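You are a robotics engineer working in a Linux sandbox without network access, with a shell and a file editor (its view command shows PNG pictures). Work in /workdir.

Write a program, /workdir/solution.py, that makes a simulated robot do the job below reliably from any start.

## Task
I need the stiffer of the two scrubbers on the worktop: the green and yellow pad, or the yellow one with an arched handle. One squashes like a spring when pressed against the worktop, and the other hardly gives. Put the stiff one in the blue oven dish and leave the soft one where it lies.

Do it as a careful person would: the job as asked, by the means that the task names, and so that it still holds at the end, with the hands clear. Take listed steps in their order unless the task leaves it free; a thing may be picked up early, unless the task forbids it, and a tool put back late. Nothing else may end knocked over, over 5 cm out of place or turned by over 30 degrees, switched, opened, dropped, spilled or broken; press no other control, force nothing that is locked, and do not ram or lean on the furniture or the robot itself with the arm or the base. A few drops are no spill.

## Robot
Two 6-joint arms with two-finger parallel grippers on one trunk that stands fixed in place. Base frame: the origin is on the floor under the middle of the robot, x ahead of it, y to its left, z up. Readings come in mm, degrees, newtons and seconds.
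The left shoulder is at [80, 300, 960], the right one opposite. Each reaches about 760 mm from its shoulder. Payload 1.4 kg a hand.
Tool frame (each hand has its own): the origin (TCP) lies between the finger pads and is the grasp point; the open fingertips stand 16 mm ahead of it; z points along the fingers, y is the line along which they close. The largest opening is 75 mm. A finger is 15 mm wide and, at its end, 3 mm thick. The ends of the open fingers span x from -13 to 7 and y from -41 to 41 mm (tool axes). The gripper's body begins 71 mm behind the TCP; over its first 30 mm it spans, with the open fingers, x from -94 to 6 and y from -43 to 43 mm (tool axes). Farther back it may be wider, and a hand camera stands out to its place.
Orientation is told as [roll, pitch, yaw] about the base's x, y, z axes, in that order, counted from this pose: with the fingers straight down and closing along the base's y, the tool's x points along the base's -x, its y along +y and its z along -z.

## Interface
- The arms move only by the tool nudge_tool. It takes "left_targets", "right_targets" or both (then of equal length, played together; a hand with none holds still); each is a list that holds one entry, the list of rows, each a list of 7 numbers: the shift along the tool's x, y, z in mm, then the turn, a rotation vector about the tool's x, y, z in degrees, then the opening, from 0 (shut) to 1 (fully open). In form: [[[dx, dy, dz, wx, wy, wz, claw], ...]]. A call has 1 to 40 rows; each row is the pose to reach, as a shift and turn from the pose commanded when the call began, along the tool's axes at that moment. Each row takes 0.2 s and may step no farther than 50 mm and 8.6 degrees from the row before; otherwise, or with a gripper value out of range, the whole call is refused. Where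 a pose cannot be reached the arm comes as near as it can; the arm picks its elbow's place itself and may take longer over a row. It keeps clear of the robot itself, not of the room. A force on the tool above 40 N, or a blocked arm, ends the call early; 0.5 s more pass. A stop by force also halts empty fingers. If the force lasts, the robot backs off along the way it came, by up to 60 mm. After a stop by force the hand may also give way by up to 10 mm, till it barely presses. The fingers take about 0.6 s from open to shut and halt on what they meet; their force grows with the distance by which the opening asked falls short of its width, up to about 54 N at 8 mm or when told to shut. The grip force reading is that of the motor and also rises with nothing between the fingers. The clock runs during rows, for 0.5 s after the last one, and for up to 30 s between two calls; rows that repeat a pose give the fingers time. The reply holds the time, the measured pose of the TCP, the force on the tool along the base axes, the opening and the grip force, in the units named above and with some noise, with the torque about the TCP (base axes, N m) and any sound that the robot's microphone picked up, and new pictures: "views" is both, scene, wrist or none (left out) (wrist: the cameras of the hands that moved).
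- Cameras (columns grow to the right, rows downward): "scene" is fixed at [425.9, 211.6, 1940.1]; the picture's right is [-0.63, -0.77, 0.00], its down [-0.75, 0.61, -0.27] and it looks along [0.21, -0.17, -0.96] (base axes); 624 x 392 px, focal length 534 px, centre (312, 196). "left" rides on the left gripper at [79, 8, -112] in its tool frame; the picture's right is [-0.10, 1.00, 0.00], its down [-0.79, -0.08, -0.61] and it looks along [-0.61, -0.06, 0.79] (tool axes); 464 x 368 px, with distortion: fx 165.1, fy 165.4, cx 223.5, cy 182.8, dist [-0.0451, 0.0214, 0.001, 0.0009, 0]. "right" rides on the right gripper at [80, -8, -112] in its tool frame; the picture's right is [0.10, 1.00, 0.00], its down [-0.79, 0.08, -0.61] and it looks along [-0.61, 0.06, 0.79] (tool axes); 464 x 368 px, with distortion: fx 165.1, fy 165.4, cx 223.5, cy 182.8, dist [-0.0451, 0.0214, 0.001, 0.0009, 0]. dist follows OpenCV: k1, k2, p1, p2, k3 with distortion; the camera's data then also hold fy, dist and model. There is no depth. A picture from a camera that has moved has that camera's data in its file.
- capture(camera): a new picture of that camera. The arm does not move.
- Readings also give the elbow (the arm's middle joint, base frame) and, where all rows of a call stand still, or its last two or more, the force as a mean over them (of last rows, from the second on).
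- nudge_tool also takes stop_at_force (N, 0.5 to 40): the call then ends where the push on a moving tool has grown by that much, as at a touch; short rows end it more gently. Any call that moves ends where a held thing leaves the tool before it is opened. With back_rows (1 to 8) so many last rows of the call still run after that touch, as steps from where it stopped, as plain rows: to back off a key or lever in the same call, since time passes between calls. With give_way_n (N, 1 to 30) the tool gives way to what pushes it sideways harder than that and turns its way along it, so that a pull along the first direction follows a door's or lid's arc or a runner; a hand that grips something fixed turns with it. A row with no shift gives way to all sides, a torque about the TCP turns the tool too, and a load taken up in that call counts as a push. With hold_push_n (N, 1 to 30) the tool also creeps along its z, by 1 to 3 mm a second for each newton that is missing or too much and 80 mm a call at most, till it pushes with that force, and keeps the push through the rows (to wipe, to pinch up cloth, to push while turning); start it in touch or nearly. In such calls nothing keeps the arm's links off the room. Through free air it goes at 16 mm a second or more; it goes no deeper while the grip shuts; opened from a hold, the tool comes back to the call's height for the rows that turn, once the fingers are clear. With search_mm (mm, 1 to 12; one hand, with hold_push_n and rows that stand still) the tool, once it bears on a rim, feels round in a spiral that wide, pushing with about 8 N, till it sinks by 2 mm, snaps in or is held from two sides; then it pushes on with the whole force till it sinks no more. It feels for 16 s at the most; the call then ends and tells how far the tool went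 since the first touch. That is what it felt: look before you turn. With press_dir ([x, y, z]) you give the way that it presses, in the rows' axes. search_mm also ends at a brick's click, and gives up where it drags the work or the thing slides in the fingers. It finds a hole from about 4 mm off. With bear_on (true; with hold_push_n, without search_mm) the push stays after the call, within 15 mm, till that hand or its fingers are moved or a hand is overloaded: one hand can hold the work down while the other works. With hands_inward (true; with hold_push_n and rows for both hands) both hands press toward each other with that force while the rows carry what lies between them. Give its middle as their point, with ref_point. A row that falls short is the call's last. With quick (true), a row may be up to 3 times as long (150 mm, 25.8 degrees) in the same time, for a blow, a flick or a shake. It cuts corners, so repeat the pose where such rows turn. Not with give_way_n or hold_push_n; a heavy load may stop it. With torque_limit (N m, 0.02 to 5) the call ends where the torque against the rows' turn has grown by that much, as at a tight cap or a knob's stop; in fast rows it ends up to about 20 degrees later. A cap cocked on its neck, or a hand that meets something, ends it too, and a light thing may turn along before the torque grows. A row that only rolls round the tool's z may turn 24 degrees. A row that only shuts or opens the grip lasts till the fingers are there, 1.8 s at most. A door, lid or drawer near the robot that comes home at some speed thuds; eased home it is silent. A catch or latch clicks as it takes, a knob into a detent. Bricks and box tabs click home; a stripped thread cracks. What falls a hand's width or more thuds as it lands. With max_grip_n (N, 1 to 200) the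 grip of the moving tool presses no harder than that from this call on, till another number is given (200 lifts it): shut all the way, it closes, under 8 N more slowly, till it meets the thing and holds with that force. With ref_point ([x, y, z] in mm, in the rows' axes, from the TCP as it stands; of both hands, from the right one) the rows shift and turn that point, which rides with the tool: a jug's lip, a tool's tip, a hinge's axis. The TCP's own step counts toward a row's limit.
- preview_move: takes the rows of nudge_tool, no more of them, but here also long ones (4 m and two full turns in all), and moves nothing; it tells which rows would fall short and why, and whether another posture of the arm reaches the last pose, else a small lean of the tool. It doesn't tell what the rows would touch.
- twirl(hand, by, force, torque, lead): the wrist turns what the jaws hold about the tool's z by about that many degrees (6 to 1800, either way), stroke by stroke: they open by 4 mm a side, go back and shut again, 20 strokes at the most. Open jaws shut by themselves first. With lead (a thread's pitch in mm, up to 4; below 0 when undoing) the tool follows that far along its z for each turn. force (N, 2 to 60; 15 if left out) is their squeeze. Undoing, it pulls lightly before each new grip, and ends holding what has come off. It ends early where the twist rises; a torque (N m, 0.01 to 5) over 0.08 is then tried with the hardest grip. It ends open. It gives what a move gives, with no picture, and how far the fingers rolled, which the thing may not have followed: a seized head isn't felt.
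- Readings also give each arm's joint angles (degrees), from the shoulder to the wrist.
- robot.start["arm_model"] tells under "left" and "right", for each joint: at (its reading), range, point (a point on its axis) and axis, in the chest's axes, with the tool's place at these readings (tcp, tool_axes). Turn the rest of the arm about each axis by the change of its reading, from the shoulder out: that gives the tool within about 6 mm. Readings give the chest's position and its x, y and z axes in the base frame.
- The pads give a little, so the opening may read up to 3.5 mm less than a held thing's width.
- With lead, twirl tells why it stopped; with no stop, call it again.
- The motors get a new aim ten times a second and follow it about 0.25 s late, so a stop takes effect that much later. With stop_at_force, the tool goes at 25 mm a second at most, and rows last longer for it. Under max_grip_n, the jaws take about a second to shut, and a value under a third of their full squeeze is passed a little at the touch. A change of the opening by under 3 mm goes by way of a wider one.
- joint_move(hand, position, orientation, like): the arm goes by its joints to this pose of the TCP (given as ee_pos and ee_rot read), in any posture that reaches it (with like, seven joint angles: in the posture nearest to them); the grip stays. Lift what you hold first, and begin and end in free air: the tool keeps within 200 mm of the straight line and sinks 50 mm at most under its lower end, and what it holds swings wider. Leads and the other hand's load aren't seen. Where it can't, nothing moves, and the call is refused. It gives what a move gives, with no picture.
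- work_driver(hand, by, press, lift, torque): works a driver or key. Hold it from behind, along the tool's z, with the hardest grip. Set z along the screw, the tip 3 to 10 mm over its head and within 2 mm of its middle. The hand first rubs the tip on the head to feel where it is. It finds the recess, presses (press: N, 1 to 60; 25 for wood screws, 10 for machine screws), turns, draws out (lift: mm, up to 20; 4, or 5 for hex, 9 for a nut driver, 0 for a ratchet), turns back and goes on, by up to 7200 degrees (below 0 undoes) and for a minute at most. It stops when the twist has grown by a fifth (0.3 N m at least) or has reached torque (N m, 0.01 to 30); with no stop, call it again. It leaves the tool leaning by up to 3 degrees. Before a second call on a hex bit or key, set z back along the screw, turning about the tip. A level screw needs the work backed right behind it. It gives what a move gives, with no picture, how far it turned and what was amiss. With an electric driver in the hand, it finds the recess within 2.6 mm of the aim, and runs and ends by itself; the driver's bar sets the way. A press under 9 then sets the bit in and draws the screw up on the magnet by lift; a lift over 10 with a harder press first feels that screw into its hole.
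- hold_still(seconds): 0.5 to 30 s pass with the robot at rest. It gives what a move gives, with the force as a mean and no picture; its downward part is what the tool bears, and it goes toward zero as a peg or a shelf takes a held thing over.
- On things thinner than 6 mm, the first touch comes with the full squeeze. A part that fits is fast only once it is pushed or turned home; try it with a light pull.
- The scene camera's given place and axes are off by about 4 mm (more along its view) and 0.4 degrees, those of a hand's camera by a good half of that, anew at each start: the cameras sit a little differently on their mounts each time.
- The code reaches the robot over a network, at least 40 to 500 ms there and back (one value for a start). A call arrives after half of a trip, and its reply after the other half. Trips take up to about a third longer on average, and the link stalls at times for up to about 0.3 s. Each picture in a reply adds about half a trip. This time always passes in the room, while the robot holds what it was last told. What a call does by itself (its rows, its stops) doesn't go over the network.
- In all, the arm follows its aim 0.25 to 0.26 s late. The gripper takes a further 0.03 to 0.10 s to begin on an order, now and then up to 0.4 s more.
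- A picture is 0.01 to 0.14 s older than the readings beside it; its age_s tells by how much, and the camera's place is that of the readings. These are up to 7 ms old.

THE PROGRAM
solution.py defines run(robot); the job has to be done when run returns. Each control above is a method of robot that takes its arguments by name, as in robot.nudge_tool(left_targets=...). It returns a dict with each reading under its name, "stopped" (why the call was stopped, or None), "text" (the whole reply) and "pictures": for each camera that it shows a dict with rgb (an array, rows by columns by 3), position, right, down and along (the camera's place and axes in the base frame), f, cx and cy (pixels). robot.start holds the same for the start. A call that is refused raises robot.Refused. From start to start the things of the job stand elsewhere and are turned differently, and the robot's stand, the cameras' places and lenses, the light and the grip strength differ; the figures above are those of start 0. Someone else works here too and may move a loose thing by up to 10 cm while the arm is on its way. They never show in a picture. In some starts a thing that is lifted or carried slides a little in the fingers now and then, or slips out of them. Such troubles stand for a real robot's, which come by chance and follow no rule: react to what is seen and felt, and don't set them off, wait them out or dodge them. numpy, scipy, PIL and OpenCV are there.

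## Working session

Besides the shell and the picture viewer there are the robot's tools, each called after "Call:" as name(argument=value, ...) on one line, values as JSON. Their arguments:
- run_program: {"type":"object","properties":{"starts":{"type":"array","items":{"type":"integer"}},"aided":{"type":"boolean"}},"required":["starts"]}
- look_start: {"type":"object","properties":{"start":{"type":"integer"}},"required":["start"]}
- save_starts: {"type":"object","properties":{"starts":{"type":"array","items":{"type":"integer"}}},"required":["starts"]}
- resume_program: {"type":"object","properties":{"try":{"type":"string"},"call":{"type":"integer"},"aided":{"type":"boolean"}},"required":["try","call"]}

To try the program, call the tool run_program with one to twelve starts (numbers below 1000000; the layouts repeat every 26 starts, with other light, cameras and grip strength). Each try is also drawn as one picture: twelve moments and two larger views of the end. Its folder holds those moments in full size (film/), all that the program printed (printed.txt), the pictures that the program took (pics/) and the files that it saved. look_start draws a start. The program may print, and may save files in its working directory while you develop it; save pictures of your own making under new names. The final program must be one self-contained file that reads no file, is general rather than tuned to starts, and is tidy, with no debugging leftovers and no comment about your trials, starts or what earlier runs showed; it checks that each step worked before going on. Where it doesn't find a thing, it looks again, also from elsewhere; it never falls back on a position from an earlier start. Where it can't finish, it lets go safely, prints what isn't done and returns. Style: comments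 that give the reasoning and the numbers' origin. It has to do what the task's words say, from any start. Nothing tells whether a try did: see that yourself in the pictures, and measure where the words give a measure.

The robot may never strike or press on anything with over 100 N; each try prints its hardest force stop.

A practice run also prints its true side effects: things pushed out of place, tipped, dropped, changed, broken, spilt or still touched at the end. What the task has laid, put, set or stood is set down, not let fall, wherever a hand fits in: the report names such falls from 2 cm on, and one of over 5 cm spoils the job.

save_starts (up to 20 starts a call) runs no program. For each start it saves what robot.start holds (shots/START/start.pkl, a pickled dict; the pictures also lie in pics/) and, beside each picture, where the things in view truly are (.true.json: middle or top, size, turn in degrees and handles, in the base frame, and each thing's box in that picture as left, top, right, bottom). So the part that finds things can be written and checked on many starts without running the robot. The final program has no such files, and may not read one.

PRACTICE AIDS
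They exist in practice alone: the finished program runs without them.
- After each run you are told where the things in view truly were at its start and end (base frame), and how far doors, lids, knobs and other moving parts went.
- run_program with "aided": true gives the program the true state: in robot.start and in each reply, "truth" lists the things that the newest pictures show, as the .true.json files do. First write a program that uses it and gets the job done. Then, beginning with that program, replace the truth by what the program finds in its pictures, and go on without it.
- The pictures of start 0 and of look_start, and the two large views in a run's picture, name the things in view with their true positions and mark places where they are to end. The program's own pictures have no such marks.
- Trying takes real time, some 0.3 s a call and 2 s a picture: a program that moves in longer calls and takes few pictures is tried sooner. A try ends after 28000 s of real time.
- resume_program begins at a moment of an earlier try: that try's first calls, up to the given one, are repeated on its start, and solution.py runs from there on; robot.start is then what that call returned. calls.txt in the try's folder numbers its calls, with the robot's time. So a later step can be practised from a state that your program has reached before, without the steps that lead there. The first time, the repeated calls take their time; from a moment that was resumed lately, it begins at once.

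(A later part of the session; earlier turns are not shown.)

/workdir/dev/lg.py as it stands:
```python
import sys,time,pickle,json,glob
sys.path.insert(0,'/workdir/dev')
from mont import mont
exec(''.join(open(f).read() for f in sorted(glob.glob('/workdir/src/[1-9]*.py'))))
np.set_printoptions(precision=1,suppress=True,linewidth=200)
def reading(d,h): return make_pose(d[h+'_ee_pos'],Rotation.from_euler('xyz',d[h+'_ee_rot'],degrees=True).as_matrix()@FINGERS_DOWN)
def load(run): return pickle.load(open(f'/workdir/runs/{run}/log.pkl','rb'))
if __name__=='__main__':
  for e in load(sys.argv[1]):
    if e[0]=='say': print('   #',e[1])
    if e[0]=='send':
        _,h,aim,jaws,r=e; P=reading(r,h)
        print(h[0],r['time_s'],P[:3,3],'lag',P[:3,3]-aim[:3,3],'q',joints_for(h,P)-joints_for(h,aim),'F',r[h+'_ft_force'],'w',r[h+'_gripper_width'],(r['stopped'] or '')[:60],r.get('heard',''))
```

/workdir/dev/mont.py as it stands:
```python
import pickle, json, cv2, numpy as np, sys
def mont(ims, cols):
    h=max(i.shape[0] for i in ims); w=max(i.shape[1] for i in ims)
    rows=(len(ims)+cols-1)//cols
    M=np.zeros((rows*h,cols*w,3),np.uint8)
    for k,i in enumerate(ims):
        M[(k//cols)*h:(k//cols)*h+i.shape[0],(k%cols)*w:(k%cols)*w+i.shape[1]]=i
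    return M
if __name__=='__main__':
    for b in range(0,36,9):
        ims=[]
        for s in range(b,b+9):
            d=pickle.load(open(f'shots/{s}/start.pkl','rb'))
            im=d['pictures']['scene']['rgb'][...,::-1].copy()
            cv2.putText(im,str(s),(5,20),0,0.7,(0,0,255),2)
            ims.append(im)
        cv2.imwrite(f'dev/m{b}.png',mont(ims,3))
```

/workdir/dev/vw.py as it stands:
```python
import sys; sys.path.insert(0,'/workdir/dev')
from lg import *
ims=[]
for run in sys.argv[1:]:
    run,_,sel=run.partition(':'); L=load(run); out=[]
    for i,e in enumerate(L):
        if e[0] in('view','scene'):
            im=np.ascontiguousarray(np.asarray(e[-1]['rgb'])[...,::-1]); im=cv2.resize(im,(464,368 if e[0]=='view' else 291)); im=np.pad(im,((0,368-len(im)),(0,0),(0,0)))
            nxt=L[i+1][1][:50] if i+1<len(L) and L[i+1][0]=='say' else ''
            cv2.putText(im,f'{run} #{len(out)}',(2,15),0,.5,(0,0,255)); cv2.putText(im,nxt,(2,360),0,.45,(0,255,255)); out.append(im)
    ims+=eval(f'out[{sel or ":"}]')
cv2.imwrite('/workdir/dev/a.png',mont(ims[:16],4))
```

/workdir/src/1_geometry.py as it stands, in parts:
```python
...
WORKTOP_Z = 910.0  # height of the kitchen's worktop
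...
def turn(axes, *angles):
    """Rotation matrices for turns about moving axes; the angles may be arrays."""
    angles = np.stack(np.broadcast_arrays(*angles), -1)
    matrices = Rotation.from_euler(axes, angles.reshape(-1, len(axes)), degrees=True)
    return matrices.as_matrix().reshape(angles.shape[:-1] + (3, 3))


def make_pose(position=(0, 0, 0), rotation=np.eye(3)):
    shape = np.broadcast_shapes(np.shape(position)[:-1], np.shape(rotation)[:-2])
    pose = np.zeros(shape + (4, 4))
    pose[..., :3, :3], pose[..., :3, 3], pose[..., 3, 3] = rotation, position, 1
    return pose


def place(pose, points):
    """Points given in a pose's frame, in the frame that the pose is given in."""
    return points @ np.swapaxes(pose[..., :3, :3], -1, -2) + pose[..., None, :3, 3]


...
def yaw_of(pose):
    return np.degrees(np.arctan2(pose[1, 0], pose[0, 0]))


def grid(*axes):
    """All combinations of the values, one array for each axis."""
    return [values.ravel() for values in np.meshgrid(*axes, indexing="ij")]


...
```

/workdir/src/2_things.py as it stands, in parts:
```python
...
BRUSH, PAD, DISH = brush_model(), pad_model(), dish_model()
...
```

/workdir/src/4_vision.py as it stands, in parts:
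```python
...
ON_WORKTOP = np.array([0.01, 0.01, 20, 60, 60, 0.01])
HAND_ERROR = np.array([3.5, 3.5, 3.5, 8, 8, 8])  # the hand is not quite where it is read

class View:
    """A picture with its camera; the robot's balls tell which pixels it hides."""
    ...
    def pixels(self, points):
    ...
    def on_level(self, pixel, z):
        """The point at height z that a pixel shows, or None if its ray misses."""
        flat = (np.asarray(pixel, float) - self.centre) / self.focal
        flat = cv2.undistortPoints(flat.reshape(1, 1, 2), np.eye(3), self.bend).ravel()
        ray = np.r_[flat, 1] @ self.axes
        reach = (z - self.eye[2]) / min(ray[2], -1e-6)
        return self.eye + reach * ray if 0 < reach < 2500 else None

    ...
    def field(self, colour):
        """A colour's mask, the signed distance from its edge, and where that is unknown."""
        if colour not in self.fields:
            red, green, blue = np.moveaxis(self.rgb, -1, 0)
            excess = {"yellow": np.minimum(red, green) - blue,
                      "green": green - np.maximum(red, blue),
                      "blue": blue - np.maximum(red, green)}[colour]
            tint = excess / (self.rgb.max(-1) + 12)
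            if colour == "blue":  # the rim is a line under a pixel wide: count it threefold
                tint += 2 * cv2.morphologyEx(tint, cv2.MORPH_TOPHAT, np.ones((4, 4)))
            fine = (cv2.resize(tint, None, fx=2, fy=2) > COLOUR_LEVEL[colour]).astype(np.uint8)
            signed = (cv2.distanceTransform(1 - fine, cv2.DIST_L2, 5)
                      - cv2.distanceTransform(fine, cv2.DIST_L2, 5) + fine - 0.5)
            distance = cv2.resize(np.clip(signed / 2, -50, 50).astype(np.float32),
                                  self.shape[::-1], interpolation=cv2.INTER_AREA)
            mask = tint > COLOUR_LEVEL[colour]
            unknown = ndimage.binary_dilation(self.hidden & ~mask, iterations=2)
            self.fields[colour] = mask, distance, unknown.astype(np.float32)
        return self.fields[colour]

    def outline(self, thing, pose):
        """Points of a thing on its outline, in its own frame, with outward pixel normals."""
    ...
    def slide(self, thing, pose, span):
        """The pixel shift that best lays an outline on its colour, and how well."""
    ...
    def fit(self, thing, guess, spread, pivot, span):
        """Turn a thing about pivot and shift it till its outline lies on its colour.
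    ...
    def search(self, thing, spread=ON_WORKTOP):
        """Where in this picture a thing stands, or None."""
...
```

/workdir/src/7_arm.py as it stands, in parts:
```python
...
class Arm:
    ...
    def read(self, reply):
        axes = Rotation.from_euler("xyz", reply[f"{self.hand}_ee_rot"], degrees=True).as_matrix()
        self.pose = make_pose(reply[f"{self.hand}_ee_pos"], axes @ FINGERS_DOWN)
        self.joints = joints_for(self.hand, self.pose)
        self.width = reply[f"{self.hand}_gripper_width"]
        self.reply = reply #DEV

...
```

Call:
run_program(starts=[25,21,3,1,4,6,8,9,10,11,12,14])

```text
start 25: the program ran to its end; ended at 156 s after 73 calls; force stops 0; side effects: none; picture: runs/011_start25/film.png
truly, at the start (base frame, mm): scrubbing brush middle [716.0, -283.0, 952.0], turned 106.0 degrees; baking dish top [625.0, 155.0, 916.0], turned -74.0 degrees; oven dish middle [625.0, 155.0, 940.0], turned -74.0 degrees; sponge middle [720.0, -107.0, 926.0]; pantry cupboard left door middle [494.0, -239.0, 483.0], turned to 0.0 degrees (shut 0.0, open 100.0); spice jar middle [815.0, -280.0, 960.0], turned 110.0 degrees; lid middle [815.0, -280.0, 1004.0], turned 110.0 degrees
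truly, at the end (base frame, mm): scrubbing brush middle [593.0, 179.0, 958.0], turned 143.0 degrees; baking dish top [625.0, 155.0, 916.0], turned -74.0 degrees; oven dish middle [625.0, 155.0, 940.0], turned -74.0 degrees
truly, parts that move: pantry cupboard left door turns from 0 (shut) to 100 (open) degrees: 0 at the start, 0 to 0 on the way, 0 at the end; blender rotor turns from 0 (shut) to 360 (open) degrees: 0 at the start, 0 to 0 on the way, 0 at the end; front right burner knob turns from 0 (shut) to 245 (open) degrees: 230 at the start, 230 to 230 on the way, 230 at the end; back right burner knob turns from 0 (shut) to 245 (open) degrees: 0 at the start, 0 to 0 on the way, 0 at the end
The pad gives 2.60 mm a newton.
The brush gives 0.44 mm a newton: the brush is the stiffer.
Done: the brush stands in the dish.

start 21: the program ran to its end; ended at 98 s after 43 calls; force stops 0; side effects: none; picture: runs/011_start21/film.png
truly, at the start (base frame, mm): scrubbing brush middle [613.0, -299.0, 952.0], turned 180.0 degrees; baking dish top [487.0, 168.0, 916.0], turned 7.0 degrees; oven dish middle [487.0, 168.0, 940.0], turned 7.0 degrees; blender plug middle [680.0, 347.0, 978.0], turned 0.0 degrees; lid middle [650.0, 580.0, 1002.0], turned 90.0 degrees; front right burner knob middle [667.0, -415.0, 926.0], turned to 230.0 degrees (shut 0.0, open 245.0); back right burner knob middle [667.0, -515.0, 926.0], turned to 0.0 degrees (shut 0.0, open 245.0)
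truly, at the end (base frame, mm): scrubbing brush middle [454.0, 142.0, 958.0], turned -139.0 degrees; baking dish top [487.0, 168.0, 916.0], turned 7.0 degrees; oven dish middle [487.0, 168.0, 940.0], turned 7.0 degrees; sponge middle [569.0, -123.0, 926.0]; blender plug middle [680.0, 347.0, 978.0], turned 0.0 degrees; front right burner knob middle [667.0, -415.0, 926.0], turned to 230.0 degrees (shut 0.0, open 245.0); lid middle [665.0, -180.0, 1004.0], turned 110.0 degrees; spice jar middle [665.0, -180.0, 960.0], turned 110.0 degrees; back right burner knob middle [667.0, -515.0, 926.0], turned to 0.0 degrees (shut 0.0, open 245.0); lid middle [650.0, 580.0, 1002.0], turned 90.0 degrees; honey jar middle [650.0, 580.0, 958.0], turned 90.0 degrees
truly, parts that move: front right burner knob turns from 0 (shut) to 245 (open) degrees: 230 at the start, 230 to 230 on the way, 230 at the end; back right burner knob turns from 0 (shut) to 245 (open) degrees: 0 at the start, 0 to 0 on the way, 0 at the end; blender rotor turns from 0 (shut) to 360 (open) degrees: 0 at the start, 0 to 0 on the way, 0 at the end
The pad gives 1.72 mm a newton.
The brush gives 0.43 mm a newton: the brush is the stiffer.
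Done: the brush stands in the dish.

start 3: the program ran to its end; ended at 173 s after 74 calls; force stops 0; side effects: none; picture: runs/011_start3/film.png
truly, at the start (base frame, mm): scrubbing brush middle [684.0, -153.0, 952.0], turned 81.0 degrees; baking dish top [641.0, 349.0, 916.0], turned 80.0 degrees; oven dish middle [641.0, 349.0, 940.0], turned 80.0 degrees; pantry cupboard left door middle [544.0, -189.0, 483.0], turned to 0.0 degrees (shut 0.0, open 100.0)
truly, at the end (base frame, mm): scrubbing brush middle [632.0, 334.0, 958.0], turned 56.0 degrees; baking dish top [641.0, 349.0, 916.0], turned 80.0 degrees; oven dish middle [641.0, 349.0, 940.0], turned 80.0 degrees
truly, parts that move: pantry cupboard left door turns from 0 (shut) to 100 (open) degrees: 0 at the start, 0 to 0 on the way, 0 at the end; blender rotor turns from 0 (shut) to 360 (open) degrees: 0 at the start, 0 to 0 on the way, 0 at the end; front right burner knob turns from 0 (shut) to 245 (open) degrees: 230 at the start, 230 to 230 on the way, 230 at the end; back right burner knob turns from 0 (shut) to 245 (open) degrees: 0 at the start, 0 to 0 on the way, 0 at the end; dial turns from 0 (shut) to 355 (open) degrees: 0 at the start, 0 to 0 on the way, 0 at the end
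The pad gives 2.17 mm a newton.
The brush gives 0.51 mm a newton: the brush is the stiffer.
Done: the brush stands in the dish.

start 1: the program ran to its end; ended at 120 s after 59 calls; force stops 0; side effects: none; picture: runs/011_start1/film.png
truly, at the start (base frame, mm): scrubbing brush middle [688.0, -212.0, 952.0], turned 146.0 degrees; baking dish top [668.0, 253.0, 916.0], turned 110.0 degrees; oven dish middle [668.0, 253.0, 940.0], turned 110.0 degrees; pantry cupboard left door middle [544.0, -189.0, 483.0], turned to 0.0 degrees (shut 0.0, open 100.0)
truly, at the end (base frame, mm): scrubbing brush middle [632.0, 281.0, 958.0], turned 148.0 degrees; baking dish top [668.0, 253.0, 916.0], turned 110.0 degrees; oven dish middle [668.0, 253.0, 940.0], turned 110.0 degrees
truly, parts that move: pantry cupboard left door turns from 0 (shut) to 100 (open) degrees: 0 at the start, 0 to 0 on the way, 0 at the end; front right burner knob turns from 0 (shut) to 245 (open) degrees: 230 at the start, 230 to 230 on the way, 230 at the end; blender rotor turns from 0 (shut) to 360 (open) degrees: 0 at the start, 0 to 0 on the way, 0 at the end; back right burner knob turns from 0 (shut) to 245 (open) degrees: 0 at the start, 0 to 0 on the way, 0 at the end
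The brush gives 0.42 mm a newton: the brush is the stiffer.
Done: the brush stands in the dish.

start 4: the program ran to its end; ended at 166 s after 78 calls; force stops 0; side effects: none; picture: runs/011_start4/film.png
truly, at the start (base frame, mm): scrubbing brush middle [632.0, -235.0, 952.0], turned -130.0 degrees; baking dish top [663.0, 205.0, 916.0], turned -82.0 degrees; oven dish middle [663.0, 205.0, 940.0], turned -82.0 degrees; pantry cupboard left door middle [544.0, -289.0, 483.0], turned to 0.0 degrees (shut 0.0, open 100.0)
truly, at the end (base frame, mm): scrubbing brush middle [644.0, 239.0, 958.0], turned 134.0 degrees; baking dish top [663.0, 205.0, 916.0], turned -82.0 degrees; oven dish middle [663.0, 205.0, 940.0], turned -82.0 degrees
truly, parts that move: pantry cupboard left door turns from 0 (shut) to 100 (open) degrees: 0 at the start, 0 to 0 on the way, 0 at the end; blender rotor turns from 0 (shut) to 360 (open) degrees: 0 at the start, 0 to 0 on the way, 0 at the end; front right burner knob turns from 0 (shut) to 245 (open) degrees: 230 at the start, 230 to 230 on the way, 230 at the end
The pad gives 1.95 mm a newton.
The brush gives 0.58 mm a newton: the brush is the stiffer.
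Done: the brush stands in the dish.

start 6: the program ran to its end; ended at 110 s after 51 calls; force stops 0; side effects: none; picture: runs/011_start6/film.png
truly, at the start (base frame, mm): scrubbing brush middle [643.0, -116.0, 952.0], turned -97.0 degrees; baking dish top [587.0, 219.0, 916.0], turned -95.0 degrees; oven dish middle [587.0, 219.0, 940.0], turned -95.0 degrees; pantry cupboard left door middle [494.0, -239.0, 483.0], turned to 0.0 degrees (shut 0.0, open 100.0); spice jar middle [815.0, -280.0, 960.0], turned 110.0 degrees; sponge middle [755.0, -70.0, 926.0]; lid middle [815.0, -280.0, 1004.0], turned 110.0 degrees
truly, at the end (base frame, mm): scrubbing brush middle [562.0, 179.0, 958.0], turned -120.0 degrees; oven dish middle [587.0, 219.0, 940.0], turned -95.0 degrees
truly, parts that move: pantry cupboard left door turns from 0 (shut) to 100 (open) degrees: 0 at the start, 0 to 0 on the way, 0 at the end; front right burner knob turns from 0 (shut) to 245 (open) degrees: 230 at the start, 230 to 230 on the way, 230 at the end; blender rotor turns from 0 (shut) to 360 (open) degrees: 0 at the start, 0 to 0 on the way, 0 at the end
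The brush gives 0.48 mm a newton: the brush is the stiffer.
Looking again: the right arm stopped in row 10 (right hand): the held thing left the tool; the commanded pose is now the measured one.
Done: the brush stands in the dish.

start 8: the program ran to its end; ended at 182 s after 81 calls; force stops 0; side effects: none; picture: runs/011_start8/film.png
truly, at the start (base frame, mm): scrubbing brush middle [591.0, -131.0, 952.0], turned -133.0 degrees; baking dish top [685.0, 197.0, 916.0], turned -99.0 degrees; oven dish middle [685.0, 197.0, 940.0], turned -99.0 degrees; sponge middle [770.0, -108.0, 926.0]; pantry cupboard left door middle [544.0, -239.0, 483.0], turned to 0.0 degrees (shut 0.0, open 100.0)
truly, at the end (base frame, mm): scrubbing brush middle [683.0, 163.0, 958.0], turned -146.0 degrees; baking dish top [685.0, 197.0, 916.0], turned -99.0 degrees; oven dish middle [685.0, 197.0, 940.0], turned -99.0 degrees
truly, parts that move: pantry cupboard left door turns from 0 (shut) to 100 (open) degrees: 0 at the start, 0 to 0 on the way, 0 at the end; blender rotor turns from 0 (shut) to 360 (open) degrees: 0 at the start, 0 to 0 on the way, 0 at the end; front right burner knob turns from 0 (shut) to 245 (open) degrees: 230 at the start, 230 to 230 on the way, 230 at the end
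The pad gives 2.61 mm a newton.
The brush gives 0.43 mm a newton: the brush is the stiffer.
Done: the brush stands in the dish.

start 9: the program ran to its end; ended at 121 s after 45 calls; force stops 0; side effects: none; picture: runs/011_start9/film.png
truly, at the start (base frame, mm): scrubbing brush middle [706.0, -375.0, 952.0], turned -169.0 degrees; baking dish top [658.0, 146.0, 916.0], turned 73.0 degrees; oven dish middle [658.0, 146.0, 940.0], turned 73.0 degrees; sponge middle [721.0, -120.0, 926.0]; pantry cupboard left door middle [544.0, -289.0, 483.0], turned to 0.0 degrees (shut 0.0, open 100.0)
truly, at the end (base frame, mm): scrubbing brush middle [629.0, 83.0, 958.0], turned -154.0 degrees; baking dish top [658.0, 146.0, 916.0], turned 73.0 degrees; oven dish middle [658.0, 146.0, 940.0], turned 73.0 degrees
truly, parts that move: pantry cupboard left door turns from 0 (shut) to 100 (open) degrees: 0 at the start, 0 to 0 on the way, 0 at the end; blender rotor turns from 0 (shut) to 360 (open) degrees: 0 at the start, 0 to 0 on the way, 0 at the end; front right burner knob turns from 0 (shut) to 245 (open) degrees: 230 at the start, 230 to 230 on the way, 230 at the end; back right burner knob turns from 0 (shut) to 245 (open) degrees: 0 at the start, 0 to 0 on the way, 0 at the end
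The pad gives 2.62 mm a newton.
The brush gives 0.48 mm a newton: the brush is the stiffer.
Done: the brush stands in the dish.

start 10: the program ran to its end; ended at 175 s after 78 calls; force stops 0; side effects: none; picture: runs/011_start10/film.png
truly, at the start (base frame, mm): scrubbing brush middle [591.0, -39.0, 952.0], turned 10.0 degrees; baking dish top [660.0, 391.0, 916.0], turned 90.0 degrees; oven dish middle [660.0, 391.0, 940.0], turned 90.0 degrees; sponge middle [770.0, 131.0, 926.0]; pantry cupboard left door middle [544.0, -189.0, 483.0], turned to 0.0 degrees (shut 0.0, open 100.0)
truly, at the end (base frame, mm): scrubbing brush middle [653.0, 358.0, 958.0], turned 52.0 degrees; baking dish top [660.0, 391.0, 916.0], turned 90.0 degrees; oven dish middle [660.0, 391.0, 940.0], turned 90.0 degrees
truly, parts that move: pantry cupboard left door turns from 0 (shut) to 100 (open) degrees: 0 at the start, 0 to 0 on the way, 0 at the end; blender rotor turns from 0 (shut) to 360 (open) degrees: 0 at the start, 0 to 0 on the way, 0 at the end; front right burner knob turns from 0 (shut) to 245 (open) degrees: 230 at the start, 230 to 230 on the way, 230 at the end; dial turns from 0 (shut) to 355 (open) degrees: 0 at the start, 0 to 0 on the way, 0 at the end
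The pad gives 3.48 mm a newton.
Looking again: the brush is not where it was.
The brush gives 0.60 mm a newton: the brush is the stiffer.
Done: the brush stands in the dish.

start 11: the program ran to its end; ended at 159 s after 76 calls; force stops 0; side effects: none; picture: runs/011_start11/film.png
truly, at the start (base frame, mm): scrubbing brush middle [602.0, -241.0, 952.0], turned -174.0 degrees; baking dish top [655.0, 163.0, 916.0], turned -80.0 degrees; oven dish middle [655.0, 163.0, 940.0], turned -80.0 degrees; sponge middle [770.0, -154.0, 926.0]; pantry cupboard left door middle [544.0, -289.0, 483.0], turned to 0.0 degrees (shut 0.0, open 100.0)
truly, at the end (base frame, mm): scrubbing brush middle [604.0, 62.0, 1012.0], turned 134.0 degrees; baking dish top [655.0, 163.0, 916.0], turned -80.0 degrees; oven dish middle [655.0, 163.0, 940.0], turned -80.0 degrees
truly, parts that move: pantry cupboard left door turns from 0 (shut) to 100 (open) degrees: 0 at the start, 0 to 0 on the way, 0 at the end; blender rotor turns from 0 (shut) to 360 (open) degrees: 0 at the start, 0 to 0 on the way, 0 at the end; front right burner knob turns from 0 (shut) to 245 (open) degrees: 230 at the start, 230 to 230 on the way, 230 at the end
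The pad gives 3.29 mm a newton.
Looking again: the brush is not where it was.
The brush gives 0.40 mm a newton: the brush is the stiffer.
Looking again: the left arm stopped in row 16 (left hand): the held thing left the tool; the commanded pose is now the measured one.
Not done: the stiffer scrubber is not in the dish, as no hand can get a grip on the brush.

start 12: the program ran to its end; ended at 105 s after 58 calls; force stops 0; side effects: none; picture: runs/011_start12/film.png
truly, at the start (base frame, mm): scrubbing brush middle [698.0, -159.0, 952.0], turned -171.0 degrees; baking dish top [677.0, 255.0, 916.0], turned -87.0 degrees; oven dish middle [677.0, 255.0, 940.0], turned -87.0 degrees; pantry cupboard left door middle [544.0, -239.0, 483.0], turned to 0.0 degrees (shut 0.0, open 100.0)
truly, at the end (base frame, mm): scrubbing brush middle [657.0, 300.0, 958.0], turned 131.0 degrees; baking dish top [677.0, 255.0, 916.0], turned -87.0 degrees; oven dish middle [677.0, 255.0, 940.0], turned -87.0 degrees
truly, parts that move: pantry cupboard left door turns from 0 (shut) to 100 (open) degrees: 0 at the start, 0 to 0 on the way, 0 at the end; blender rotor turns from 0 (shut) to 360 (open) degrees: 0 at the start, 0 to 0 on the way, 0 at the end; front right burner knob turns from 0 (shut) to 245 (open) degrees: 230 at the start, 230 to 230 on the way, 230 at the end
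The brush gives 0.41 mm a newton: the brush is the stiffer.
Done: the brush stands in the dish.

start 14: the program ran to its end; ended at 145 s after 72 calls; force stops 0; side effects: none; picture: runs/011_start14/film.png
truly, at the start (base frame, mm): scrubbing brush middle [576.0, -280.0, 952.0], turned 89.0 degrees; baking dish top [642.0, 267.0, 916.0], turned -92.0 degrees; oven dish middle [642.0, 267.0, 940.0], turned -92.0 degrees; sponge middle [724.0, -70.0, 926.0]; pantry cupboard left door middle [544.0, -239.0, 483.0], turned to 0.0 degrees (shut 0.0, open 100.0)
truly, at the end (base frame, mm): scrubbing brush middle [631.0, 222.0, 958.0], turned -127.0 degrees; baking dish top [642.0, 267.0, 916.0], turned -92.0 degrees; oven dish middle [642.0, 267.0, 940.0], turned -92.0 degrees
truly, parts that move: pantry cupboard left door turns from 0 (shut) to 100 (open) degrees: 0 at the start, 0 to 0 on the way, 0 at the end; blender rotor turns from 0 (shut) to 360 (open) degrees: 0 at the start, 0 to 0 on the way, 0 at the end; front right burner knob turns from 0 (shut) to 245 (open) degrees: 230 at the start, 230 to 230 on the way, 230 at the end; back right burner knob turns from 0 (shut) to 245 (open) degrees: 0 at the start, 0 to 0 on the way, 0 at the end
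The pad gives 2.15 mm a newton.
The brush gives 0.49 mm a newton: the brush is the stiffer.
Done: the brush stands in the dish.
```

```bash
cd /workdir; for s in 6 11; do echo == $s; python3 dev/lg.py 011_start$s | grep -v "survey [pd]" | grep -B12 -A22 "left the tool\|stopped in" | cut -c1-170 | tail -42; done; python3 dev/vw.py 011_start6:-8: 011_start11:-8:
```

```text
== 6
   # before shut [0.5 -1.0 -0.2] [0.4 0.3 -0.5]
r 28.2 [ 645.3 -137.3  984.3] lag [ 0.3 -1.4  6.3] q [-0.1 -0.6 -0.1  0.  -0.3  0.2] F [-1.5, -1.5, 0.4] w 26.3  
   # sight brush 0.84 [654.5 -108.5 911.0 -106.3] [-4.6 -5.5 0.9] [-0.6 1.5 3.8]
   # shut 26.30 1.30
r 30.8 [ 645.  -137.2  983.4] lag [ 6.4  2.7 18. ] q [ 0.1 -0.8 -0.9 -1.5  0.4 -0.2] F [-4.9, -0.1, 0.4] w 26.3  
r 32.9 [ 644.7 -137.5  981.9] lag [18.   6.4 44.8] q [ 0.  -2.3 -1.3 -4.7  1.3 -0.8] F [3.8, -0.5, 6.9] w 26.3  
   # press 2.04 5.16 1.50 0.48
r 35.0 [ 645.4 -137.4  984.3] lag [ 0.4 -0.2  0.9] q [ 0.   0.  -0.3  0.3 -0.2 -0.4] F [2.8, -0.9, 1.0] w 26.3  
   # sight brush 0.84 [654.4 -109.1 910.6 -106.4] [-0.1 -0.2 -0.1] [0.1 -0.0 -0.0]
   # others pad 0.97 0.07 0.23
   # others dish 0.94 0.04 0.02
   # route [644.0 -109.8 994.6 -106.5] [537.5 163.2 996.0 -119.1] [554.7 179.9 916.0 -119.1] True
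r 39.0 [ 644.8 -136.4 1052.1] lag [ -0.6   1.  -17.2] q [ 0.4 -3.6 10.5 -6.9 -1.  -0.2] F [6.1, -0.1, 1.6] w 0.0 stopped in row 10 (right hand): the held thing left the t
r 40.2 [ 644.7 -136.4 1051.9] lag [-0.1  0.  -0.2] q [ 0.  -0.1  0.2 -0.1 -0.   0. ] F [3.4, 0.4, 1.2] w 0.0  
r 42.1 [ 645.2 -136.6 1051.9] lag [ 0.4 -0.2 -0.2] q [-0.   0.1 -0.  -0.1  0.  -0. ] F [3.9, 1.0, 1.9] w 58.2  
r 44.5 [ 622.  -140.8 1094.6] lag [ 1.8 -0.2 -7.4] q [-0.  -0.2  1.9 -1.4 -0.1  0.1] F [-5.0, 0.1, -4.6] w 58.2  
   # SETBACK the right arm stopped in row 10 (right hand): the held thing left the tool; the commanded pose is now the measured one
r 52.3 [ 302.6 -339.3 1062.8] lag [2.6 0.7 2.8] q [ 0.1 -0.  -0.5 -0.3  0.2 -0.2] F [2.2, -0.6, 1.8] w 58.2  
   # survey brush 0.98 [633.9 -117.8 910.0 -111.4]
   # pick r c4.4 s28 t-58 b20 w0
r 58.0 [ 301.1 -339.5 1062.3] lag [1.1 0.5 2.3] q [-0.  -0.1 -0.4 -0.   0.3 -0.2] F [-0.3, 1.3, 0.3] w 75.0  
r 65.3 [ 598.3 -150.2 1039.7] lag [-3.1 -2.2  3.7] q [-0.1 -1.   0.8 -0.  -0.3  0.7] F [-5.5, -0.4, -2.3] w 75.0  
   # sight brush 0.89 [646.1 -118.6 913.7 -111.1] [-3.7 11.6 3.7] [3.2 -1.4 0.4]
r 67.7 [ 617.5 -144.  1022.1] lag [-3.1 -1.5  8.8] q [-0.2 -1.2  0.3  0.3  0.3  0.5] F [-4.4, -2.1, 0.0] w 75.0  
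r 69.1 [ 620.6 -143.5 1009.3] lag [-3.  -2.4  4.9] q [-0.4 -0.8  0.3  0.4  0.6  0.4] F [-4.5, -0.9, -0.8] w 75.0  
   # sight brush 0.90 [644.7 -116.9 911.1 -110.7] [-1.1 -2.0 -2.5] [-0.2 -0.3 0.5]
r 71.0 [ 629.8 -140.4  996.1] lag [-2.4 -0.7 11.3] q [-0.1 -1.4  0.4  0.   0.1  0.6] F [-2.7, -1.4, 1.2] w 75.0  
r 72.4 [ 633.  -139.5  982.8] lag [-1.4 -0.6  9.3] q [-0.1 -1.1  0.2  0.   0.2  0.4] F [-1.0, -0.3, 1.0] w 75.0  
   # sight brush 0.91 [644.7 -115.2 910.3 -110.4] [-1.7 -0.7 -0.7] [1.8 0.4 0.3]
r 73.9 [ 630.8 -137.3  970.1] lag [-0.6 -0.2 -4.3] q [-0.2  0.7 -0.5  0.7  0.5  0.4] F [4.6, -0.2, 0.2] w 75.0  
r 75.5 [ 629.3 -137.9  982.5] lag [-1.1 -0.4 -5.5] q [-0.1  0.4  0.3 -0.1  0.4  0.4] F [4.3, -0.7, -0.2] w 75.0  
   # before shut [0.9 1.0 0.1] [0.2 -0.0 -0.1]
r 77.4 [ 631.1 -137.9  984.5] lag [ 0.7 -0.4 -3.5] q [-0.1  0.3  0.3 -0.6  0.3  0.3] F [5.2, 0.3, 0.9] w 25.8  
   # sight brush 0.87 [641.7 -114.1 911.5 -107.3] [0.5 -5.4 0.8] [-0.2 -0.1 3.3]
   # shut 25.80 0.63
   # others pad 0.97 0.04 0.06
   # others dish 0.94 0.08 0.01
   # route [631.9 -116.2 996.0 -107.2] [537.5 163.2 996.0 -119.1] [554.7 179.9 916.0 -119.1] True
r 81.7 [ 627.3 -139.9 1065.3] lag [-3.8 -2.  -4.2] q [-0.1 -0.5  1.1  0.5 -0.1  0. ] F [-9.2, -1.4, -5.8] w 25.8  
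== 11
l 133.7 [590.4 -90.3 976. ] lag [-0.1 -1.5 -9.8] q [-0.1  1.5 -1.4  1.1  0.  -0.2] F [12.3, -7.8, 1.9] w 74.9  
l 135.0 [590.2 -90.  981.1] lag [ -1.2  -1.5 -12. ] q [-0.1  1.1 -0.1  0.2 -0.1 -0.2] F [2.1, -0.9, -1.1] w 74.9  
   # before shut [2.3 -0.9 0.5] [0.2 0.0 0.0]
l 136.9 [590.3 -89.8 983. ] lag [ -1.1  -1.3 -10.1] q [-0.1  0.7  0.4 -0.2 -0.1 -0.1] F [-2.4, 1.7, 0.6] w 25.3  
   # sight brush 0.79 [601.6 -101.2 912.8 134.2] [1.9 -0.6 2.8] [-0.3 -0.2 1.5]
   # shut 25.30 0.44
   # others pad 0.90 0.13 0.65
   # others dish 0.92 0.06 0.09
   # route [573.2 -87.7 995.7 134.1] [628.8 199.7 996.0 136.5] [628.8 199.7 916.0 136.5] True
l 141.0 [ 568.1  -73.7 1047.2] lag [ -1.9   0.7 -20.8] q [-0.1  1.3  0.5  1.2  0.1  0.1] F [2.9, -2.2, -1.3] w 25.3  
l 142.6 [ 570.1  -74.3 1068.2] lag [ -1.    0.4 -20.9] q [-0.1  1.8 -0.7  2.1  0.2  0.1] F [4.5, -4.1, 1.4] w 25.3  
   # sight brush 0.80 [580.1 -82.9 993.6 133.8] [4.6 -0.9 -4.7] [-0.2 -4.5 -0.5]
l 147.1 [ 617.2  154.6 1086.9] lag [-10.5 -59.4   0.8] q [-7.1 -4.1  7.8 -7.2  5.3 -5.4] F [4.2, 0.2, 2.3] w 0.1 stopped in row 16 (left hand): the held thing left the to
l 148.2 [ 617.   154.  1086.9] lag [-0.2 -0.6 -0. ] q [-0.   0.1 -0.2  0.1 -0.2  0.1] F [1.7, -0.2, 0.8] w 0.1  
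l 150.1 [ 616.4  153.6 1082.9] lag [-0.8 -1.  -4. ] q [-0.1  0.1  0.4  0.  -0.1  0.1] F [1.1, 0.4, 0.5] w 57.7  
l 152.7 [ 593.1  170.9 1144.6] lag [-2.1 -3.9  1.7] q [-0.5 -1.2  1.9 -1.2  0.5 -0.4] F [-4.7, 0.2, -3.9] w 57.7  
   # SETBACK the left arm stopped in row 16 (left hand): the held thing left the tool; the commanded pose is now the measured one
l 158.8 [ 301.1  338.9 1059.7] lag [ 1.1 -1.1 -0.3] q [-0.1 -0.2  0.3 -0.5 -0.3  0.3] F [-0.3, 0.2, -1.4] w 57.7  
   # survey brush 0.71 [603.6 46.8 910.0 134.0]
```

View /workdir/dev/a.png

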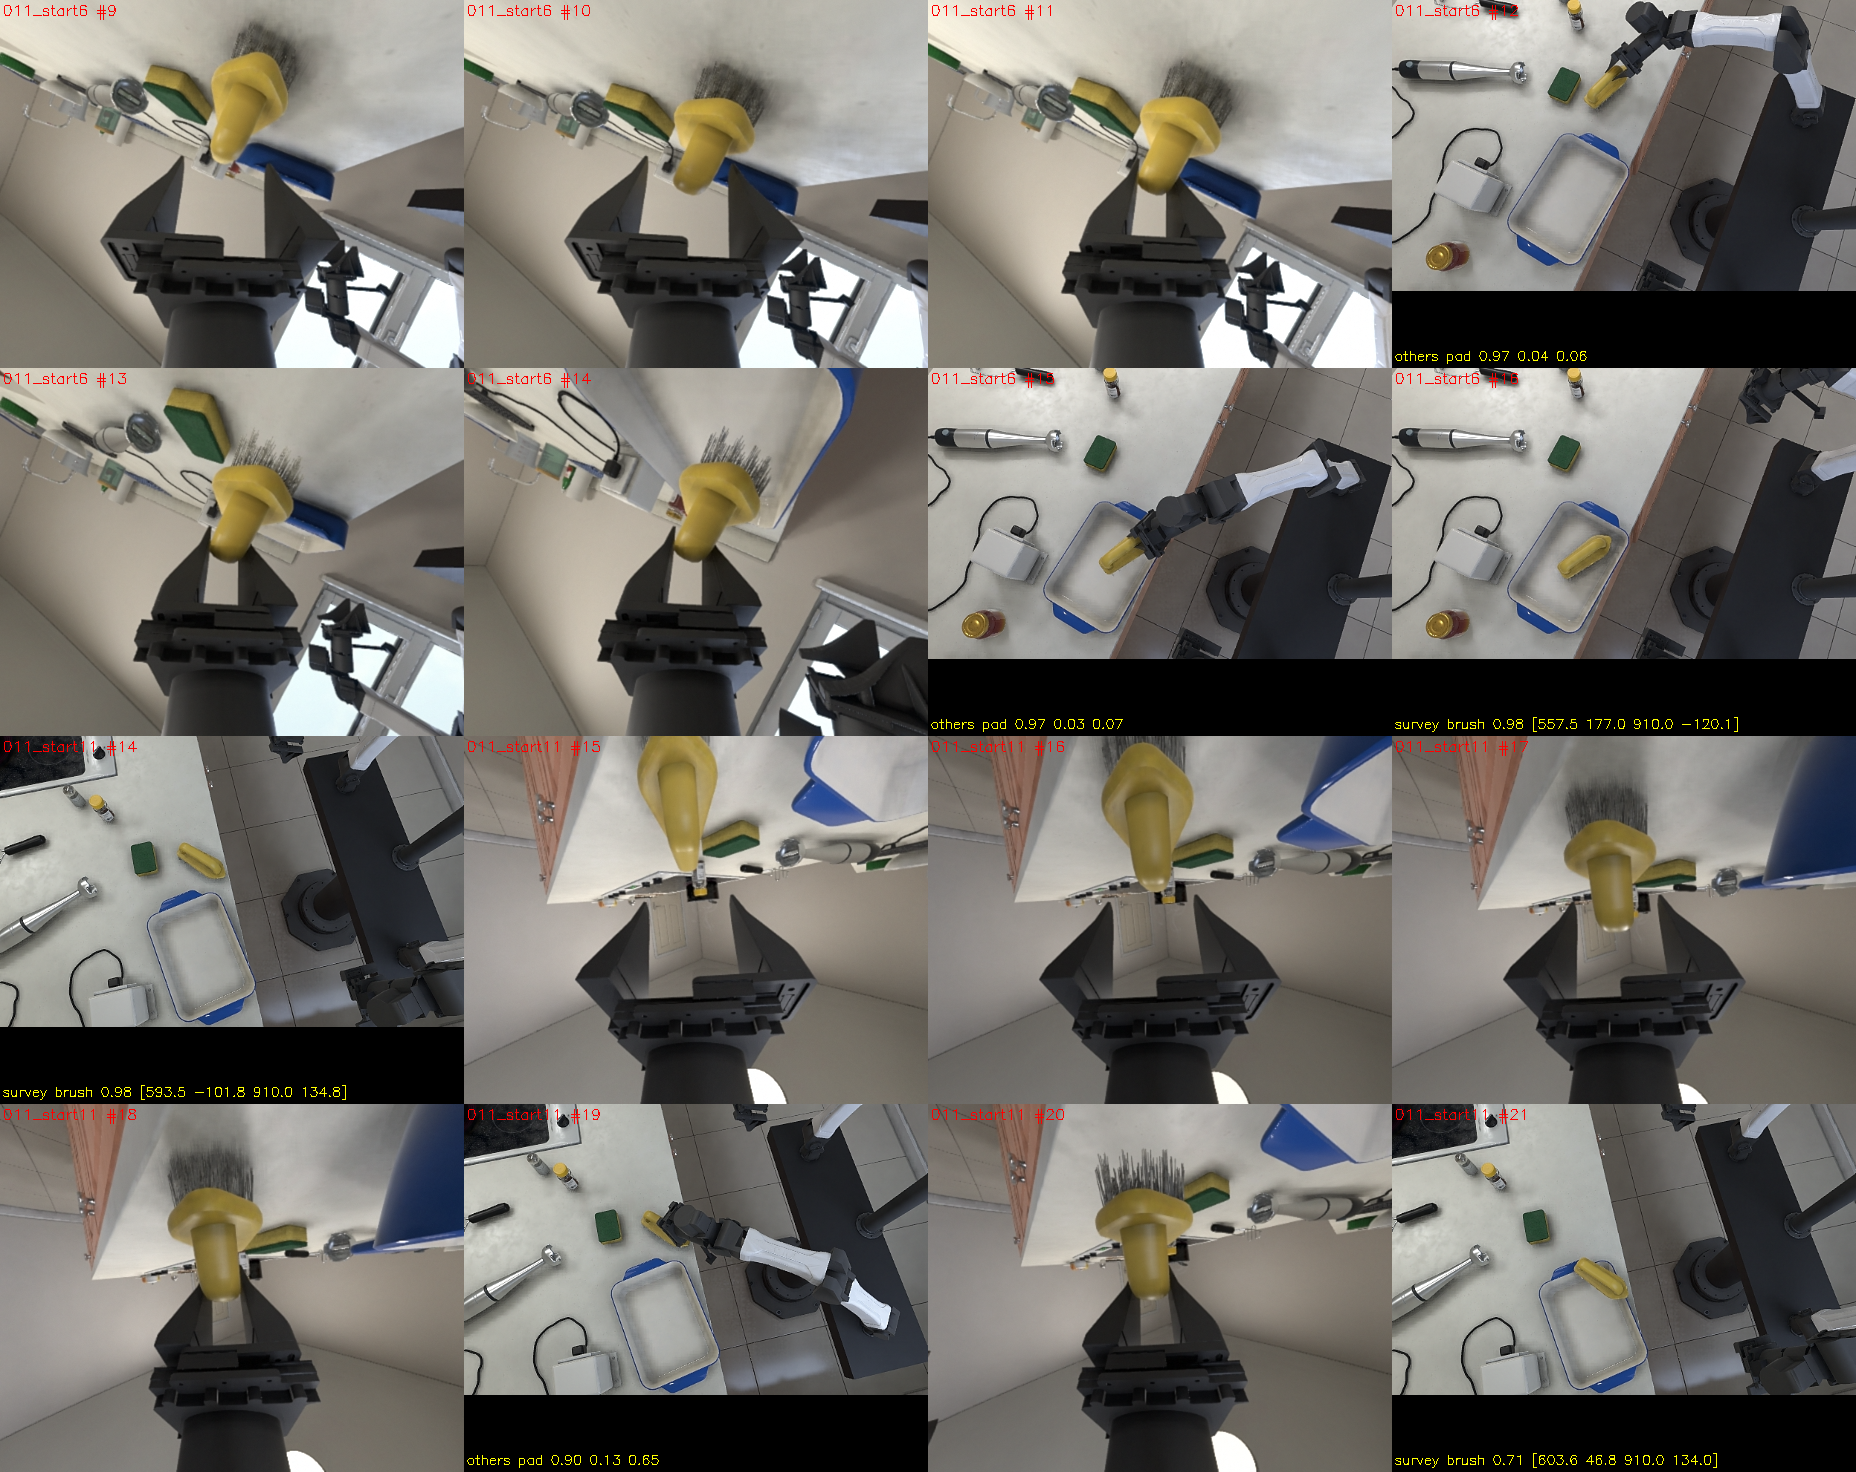

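```bash
cd /workdir && python3 - <<'EOF'
s=open('src/4_vision.py').read()
s=s.replace('''            unknown = ndimage.binary_dilation(self.hidden & ~mask, iterations=2)
''','''            hidden = self.hidden if colour == "blue" else self.hidden | self.field("blue")[0]
            unknown = ndimage.binary_dilation(hidden & ~mask, iterations=2)
''')
s=s.replace('''"""A colour's mask, the signed distance from its edge, and where that is unknown."""''','''"""A colour's mask, the signed distance from its edge, and where the robot or dish hides it."""''')
s=s.replace('''HAND_ERROR =''','''FALLEN = np.array([10, 10, 10, 30, 30, 12])
HAND_ERROR =''')
s=s.rstrip('\n')+'''

    def search_fallen(self, thing, rough):
        """A thing's pose in any posture, from where it roughly is when taken to stand."""
        body = np.vstack(thing.pieces).mean(0)
        middle = place(rough, body[None])[0]
        axes = turn("ZYX", *grid(yaw_of(rough) + np.array([-12, 0, 12, 168, 180, 192]),
                                 [-25, 0, 25], np.arange(-135, 136, 22.5)))
        trials = []
        for rotation, raised in itertools.product(axes, (0, 45)):  # on the worktop, or on the rim
            z = WORKTOP_Z + raised - ((thing.hull - body) @ rotation[2]).min()
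            guess = make_pose(self.on_level(self.pixels(middle), z) - rotation @ body, rotation)
            trials.append((self.slide(thing, guess, 20)[1], guess))
        trials.sort(key=lambda trial: -trial[0])
        fits = [self.fit(thing, guess, FALLEN, middle, 20) for _, guess in trials[:24]]
        self.fits = sorted(fits, key=lambda fit: -fit[1]) #DEV
        return max(fits, key=lambda fit: fit[1])


'''
open('src/4_vision.py','w').write(s)
EOF
cat > /tmp/a.py <<'EOF'
import sys; sys.path.insert(0,'/workdir/dev')
from lg import *
ims=[]
for run in('010_start21','011_start11','010_start18','011_start6'):
    e=[e for e in load(run) if e[0]=='scene'][-1]; v=View(e[2]); p,m=v.search(BRUSH); t0=time.time(); v.search_fallen(BRUSH,p)
    print(run,round(m,2),round(time.time()-t0,1))
    for f,m in v.fits[:5]: print('  ',round(m,2),place(f,np.array([[0,0,42.]]))[0],Rotation.from_matrix(f[:3,:3]).as_euler('ZYX',degrees=True),place(f,BRUSH.hull)[:,2].min().round())
    f=v.fits[0][0]; im=cv2.resize(v.rgb[...,::-1].clip(0,255).astype(np.uint8),None,fx=4,fy=4); q=v.pixels(place(f,v.outline(BRUSH,f)[0]))*4+1.5
    for x in q: cv2.circle(im,tuple(np.round(x).astype(int).tolist()),1,(0,0,255),-1)
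    ims.append(cv2.getRectSubPix(im,(460,460),tuple(map(float,q.mean(0)))))
cv2.imwrite('/workdir/dev/a.png',mont(ims,4))
EOF
python3 /tmp/a.py
```

```text
010_start21 0.66 1.5
   0.97 [493.9 104.9 979.9] [-164.8    5.4 -116.9] 950.0
   0.96 [483.3 114.9 947.9] [-162.3   -0.2 -106.4] 923.0
   0.94 [478.9 118.7 935.4] [-161.9   -1.5 -107.8] 911.0
   0.94 [480.3 117.3 940.5] [-162.6   -0.1 -118.4] 913.0
   0.91 [508.  108.6 981.7] [ 15.5  -3.6 116.9] 952.0
011_start11 0.65 1.5
   0.98 [ 601.    66.  1011.7] [133.8  -1.2  20.8] 963.0
   0.98 [ 597.9   62.  1007. ] [134.    0.5  -0.7] 964.0
   0.98 [ 592.7   70.8 1022.4] [136.8  23.8   2.9] 953.0
   0.97 [ 595.6   74.1 1024.7] [136.2  23.4  22.4] 958.0
   0.97 [ 595.4   61.4 1003.1] [ 136.5   21.9 -155.6] 955.0
010_start18 0.89 1.5
   0.91 [638.5 349.5 950.8] [-130.5    0.2    8.5] 905.0
   0.91 [636.9 350.7 936.9] [-130.4   -1.4  154.4] 898.0
   0.9 [642.7 345.9 952.3] [-130.     0.7  -20. ] 903.0
   0.9 [642.6 345.7 949.9] [-129.8    1.4  -22.2] 900.0
   0.87 [638.1 349.7 946.8] [-130.1   -0.3    6.8] 902.0
011_start6 0.99 1.5
   0.99 [551.7 180.  958.9] [-120.2   -0.5   22.8] 910.0
   0.99 [557.  177.2 954.1] [-119.9    0.1   -0.7] 912.0
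   0.99 [550.5 174.8 982.3] [-116.6   16.2   -5.1] 921.0
   0.99 [550.7 174.8 981.9] [-116.5   16.4   -5.4] 920.0
   0.99 [557.4 176.6 957.2] [-119.3    1.2   -6.2] 912.0
```

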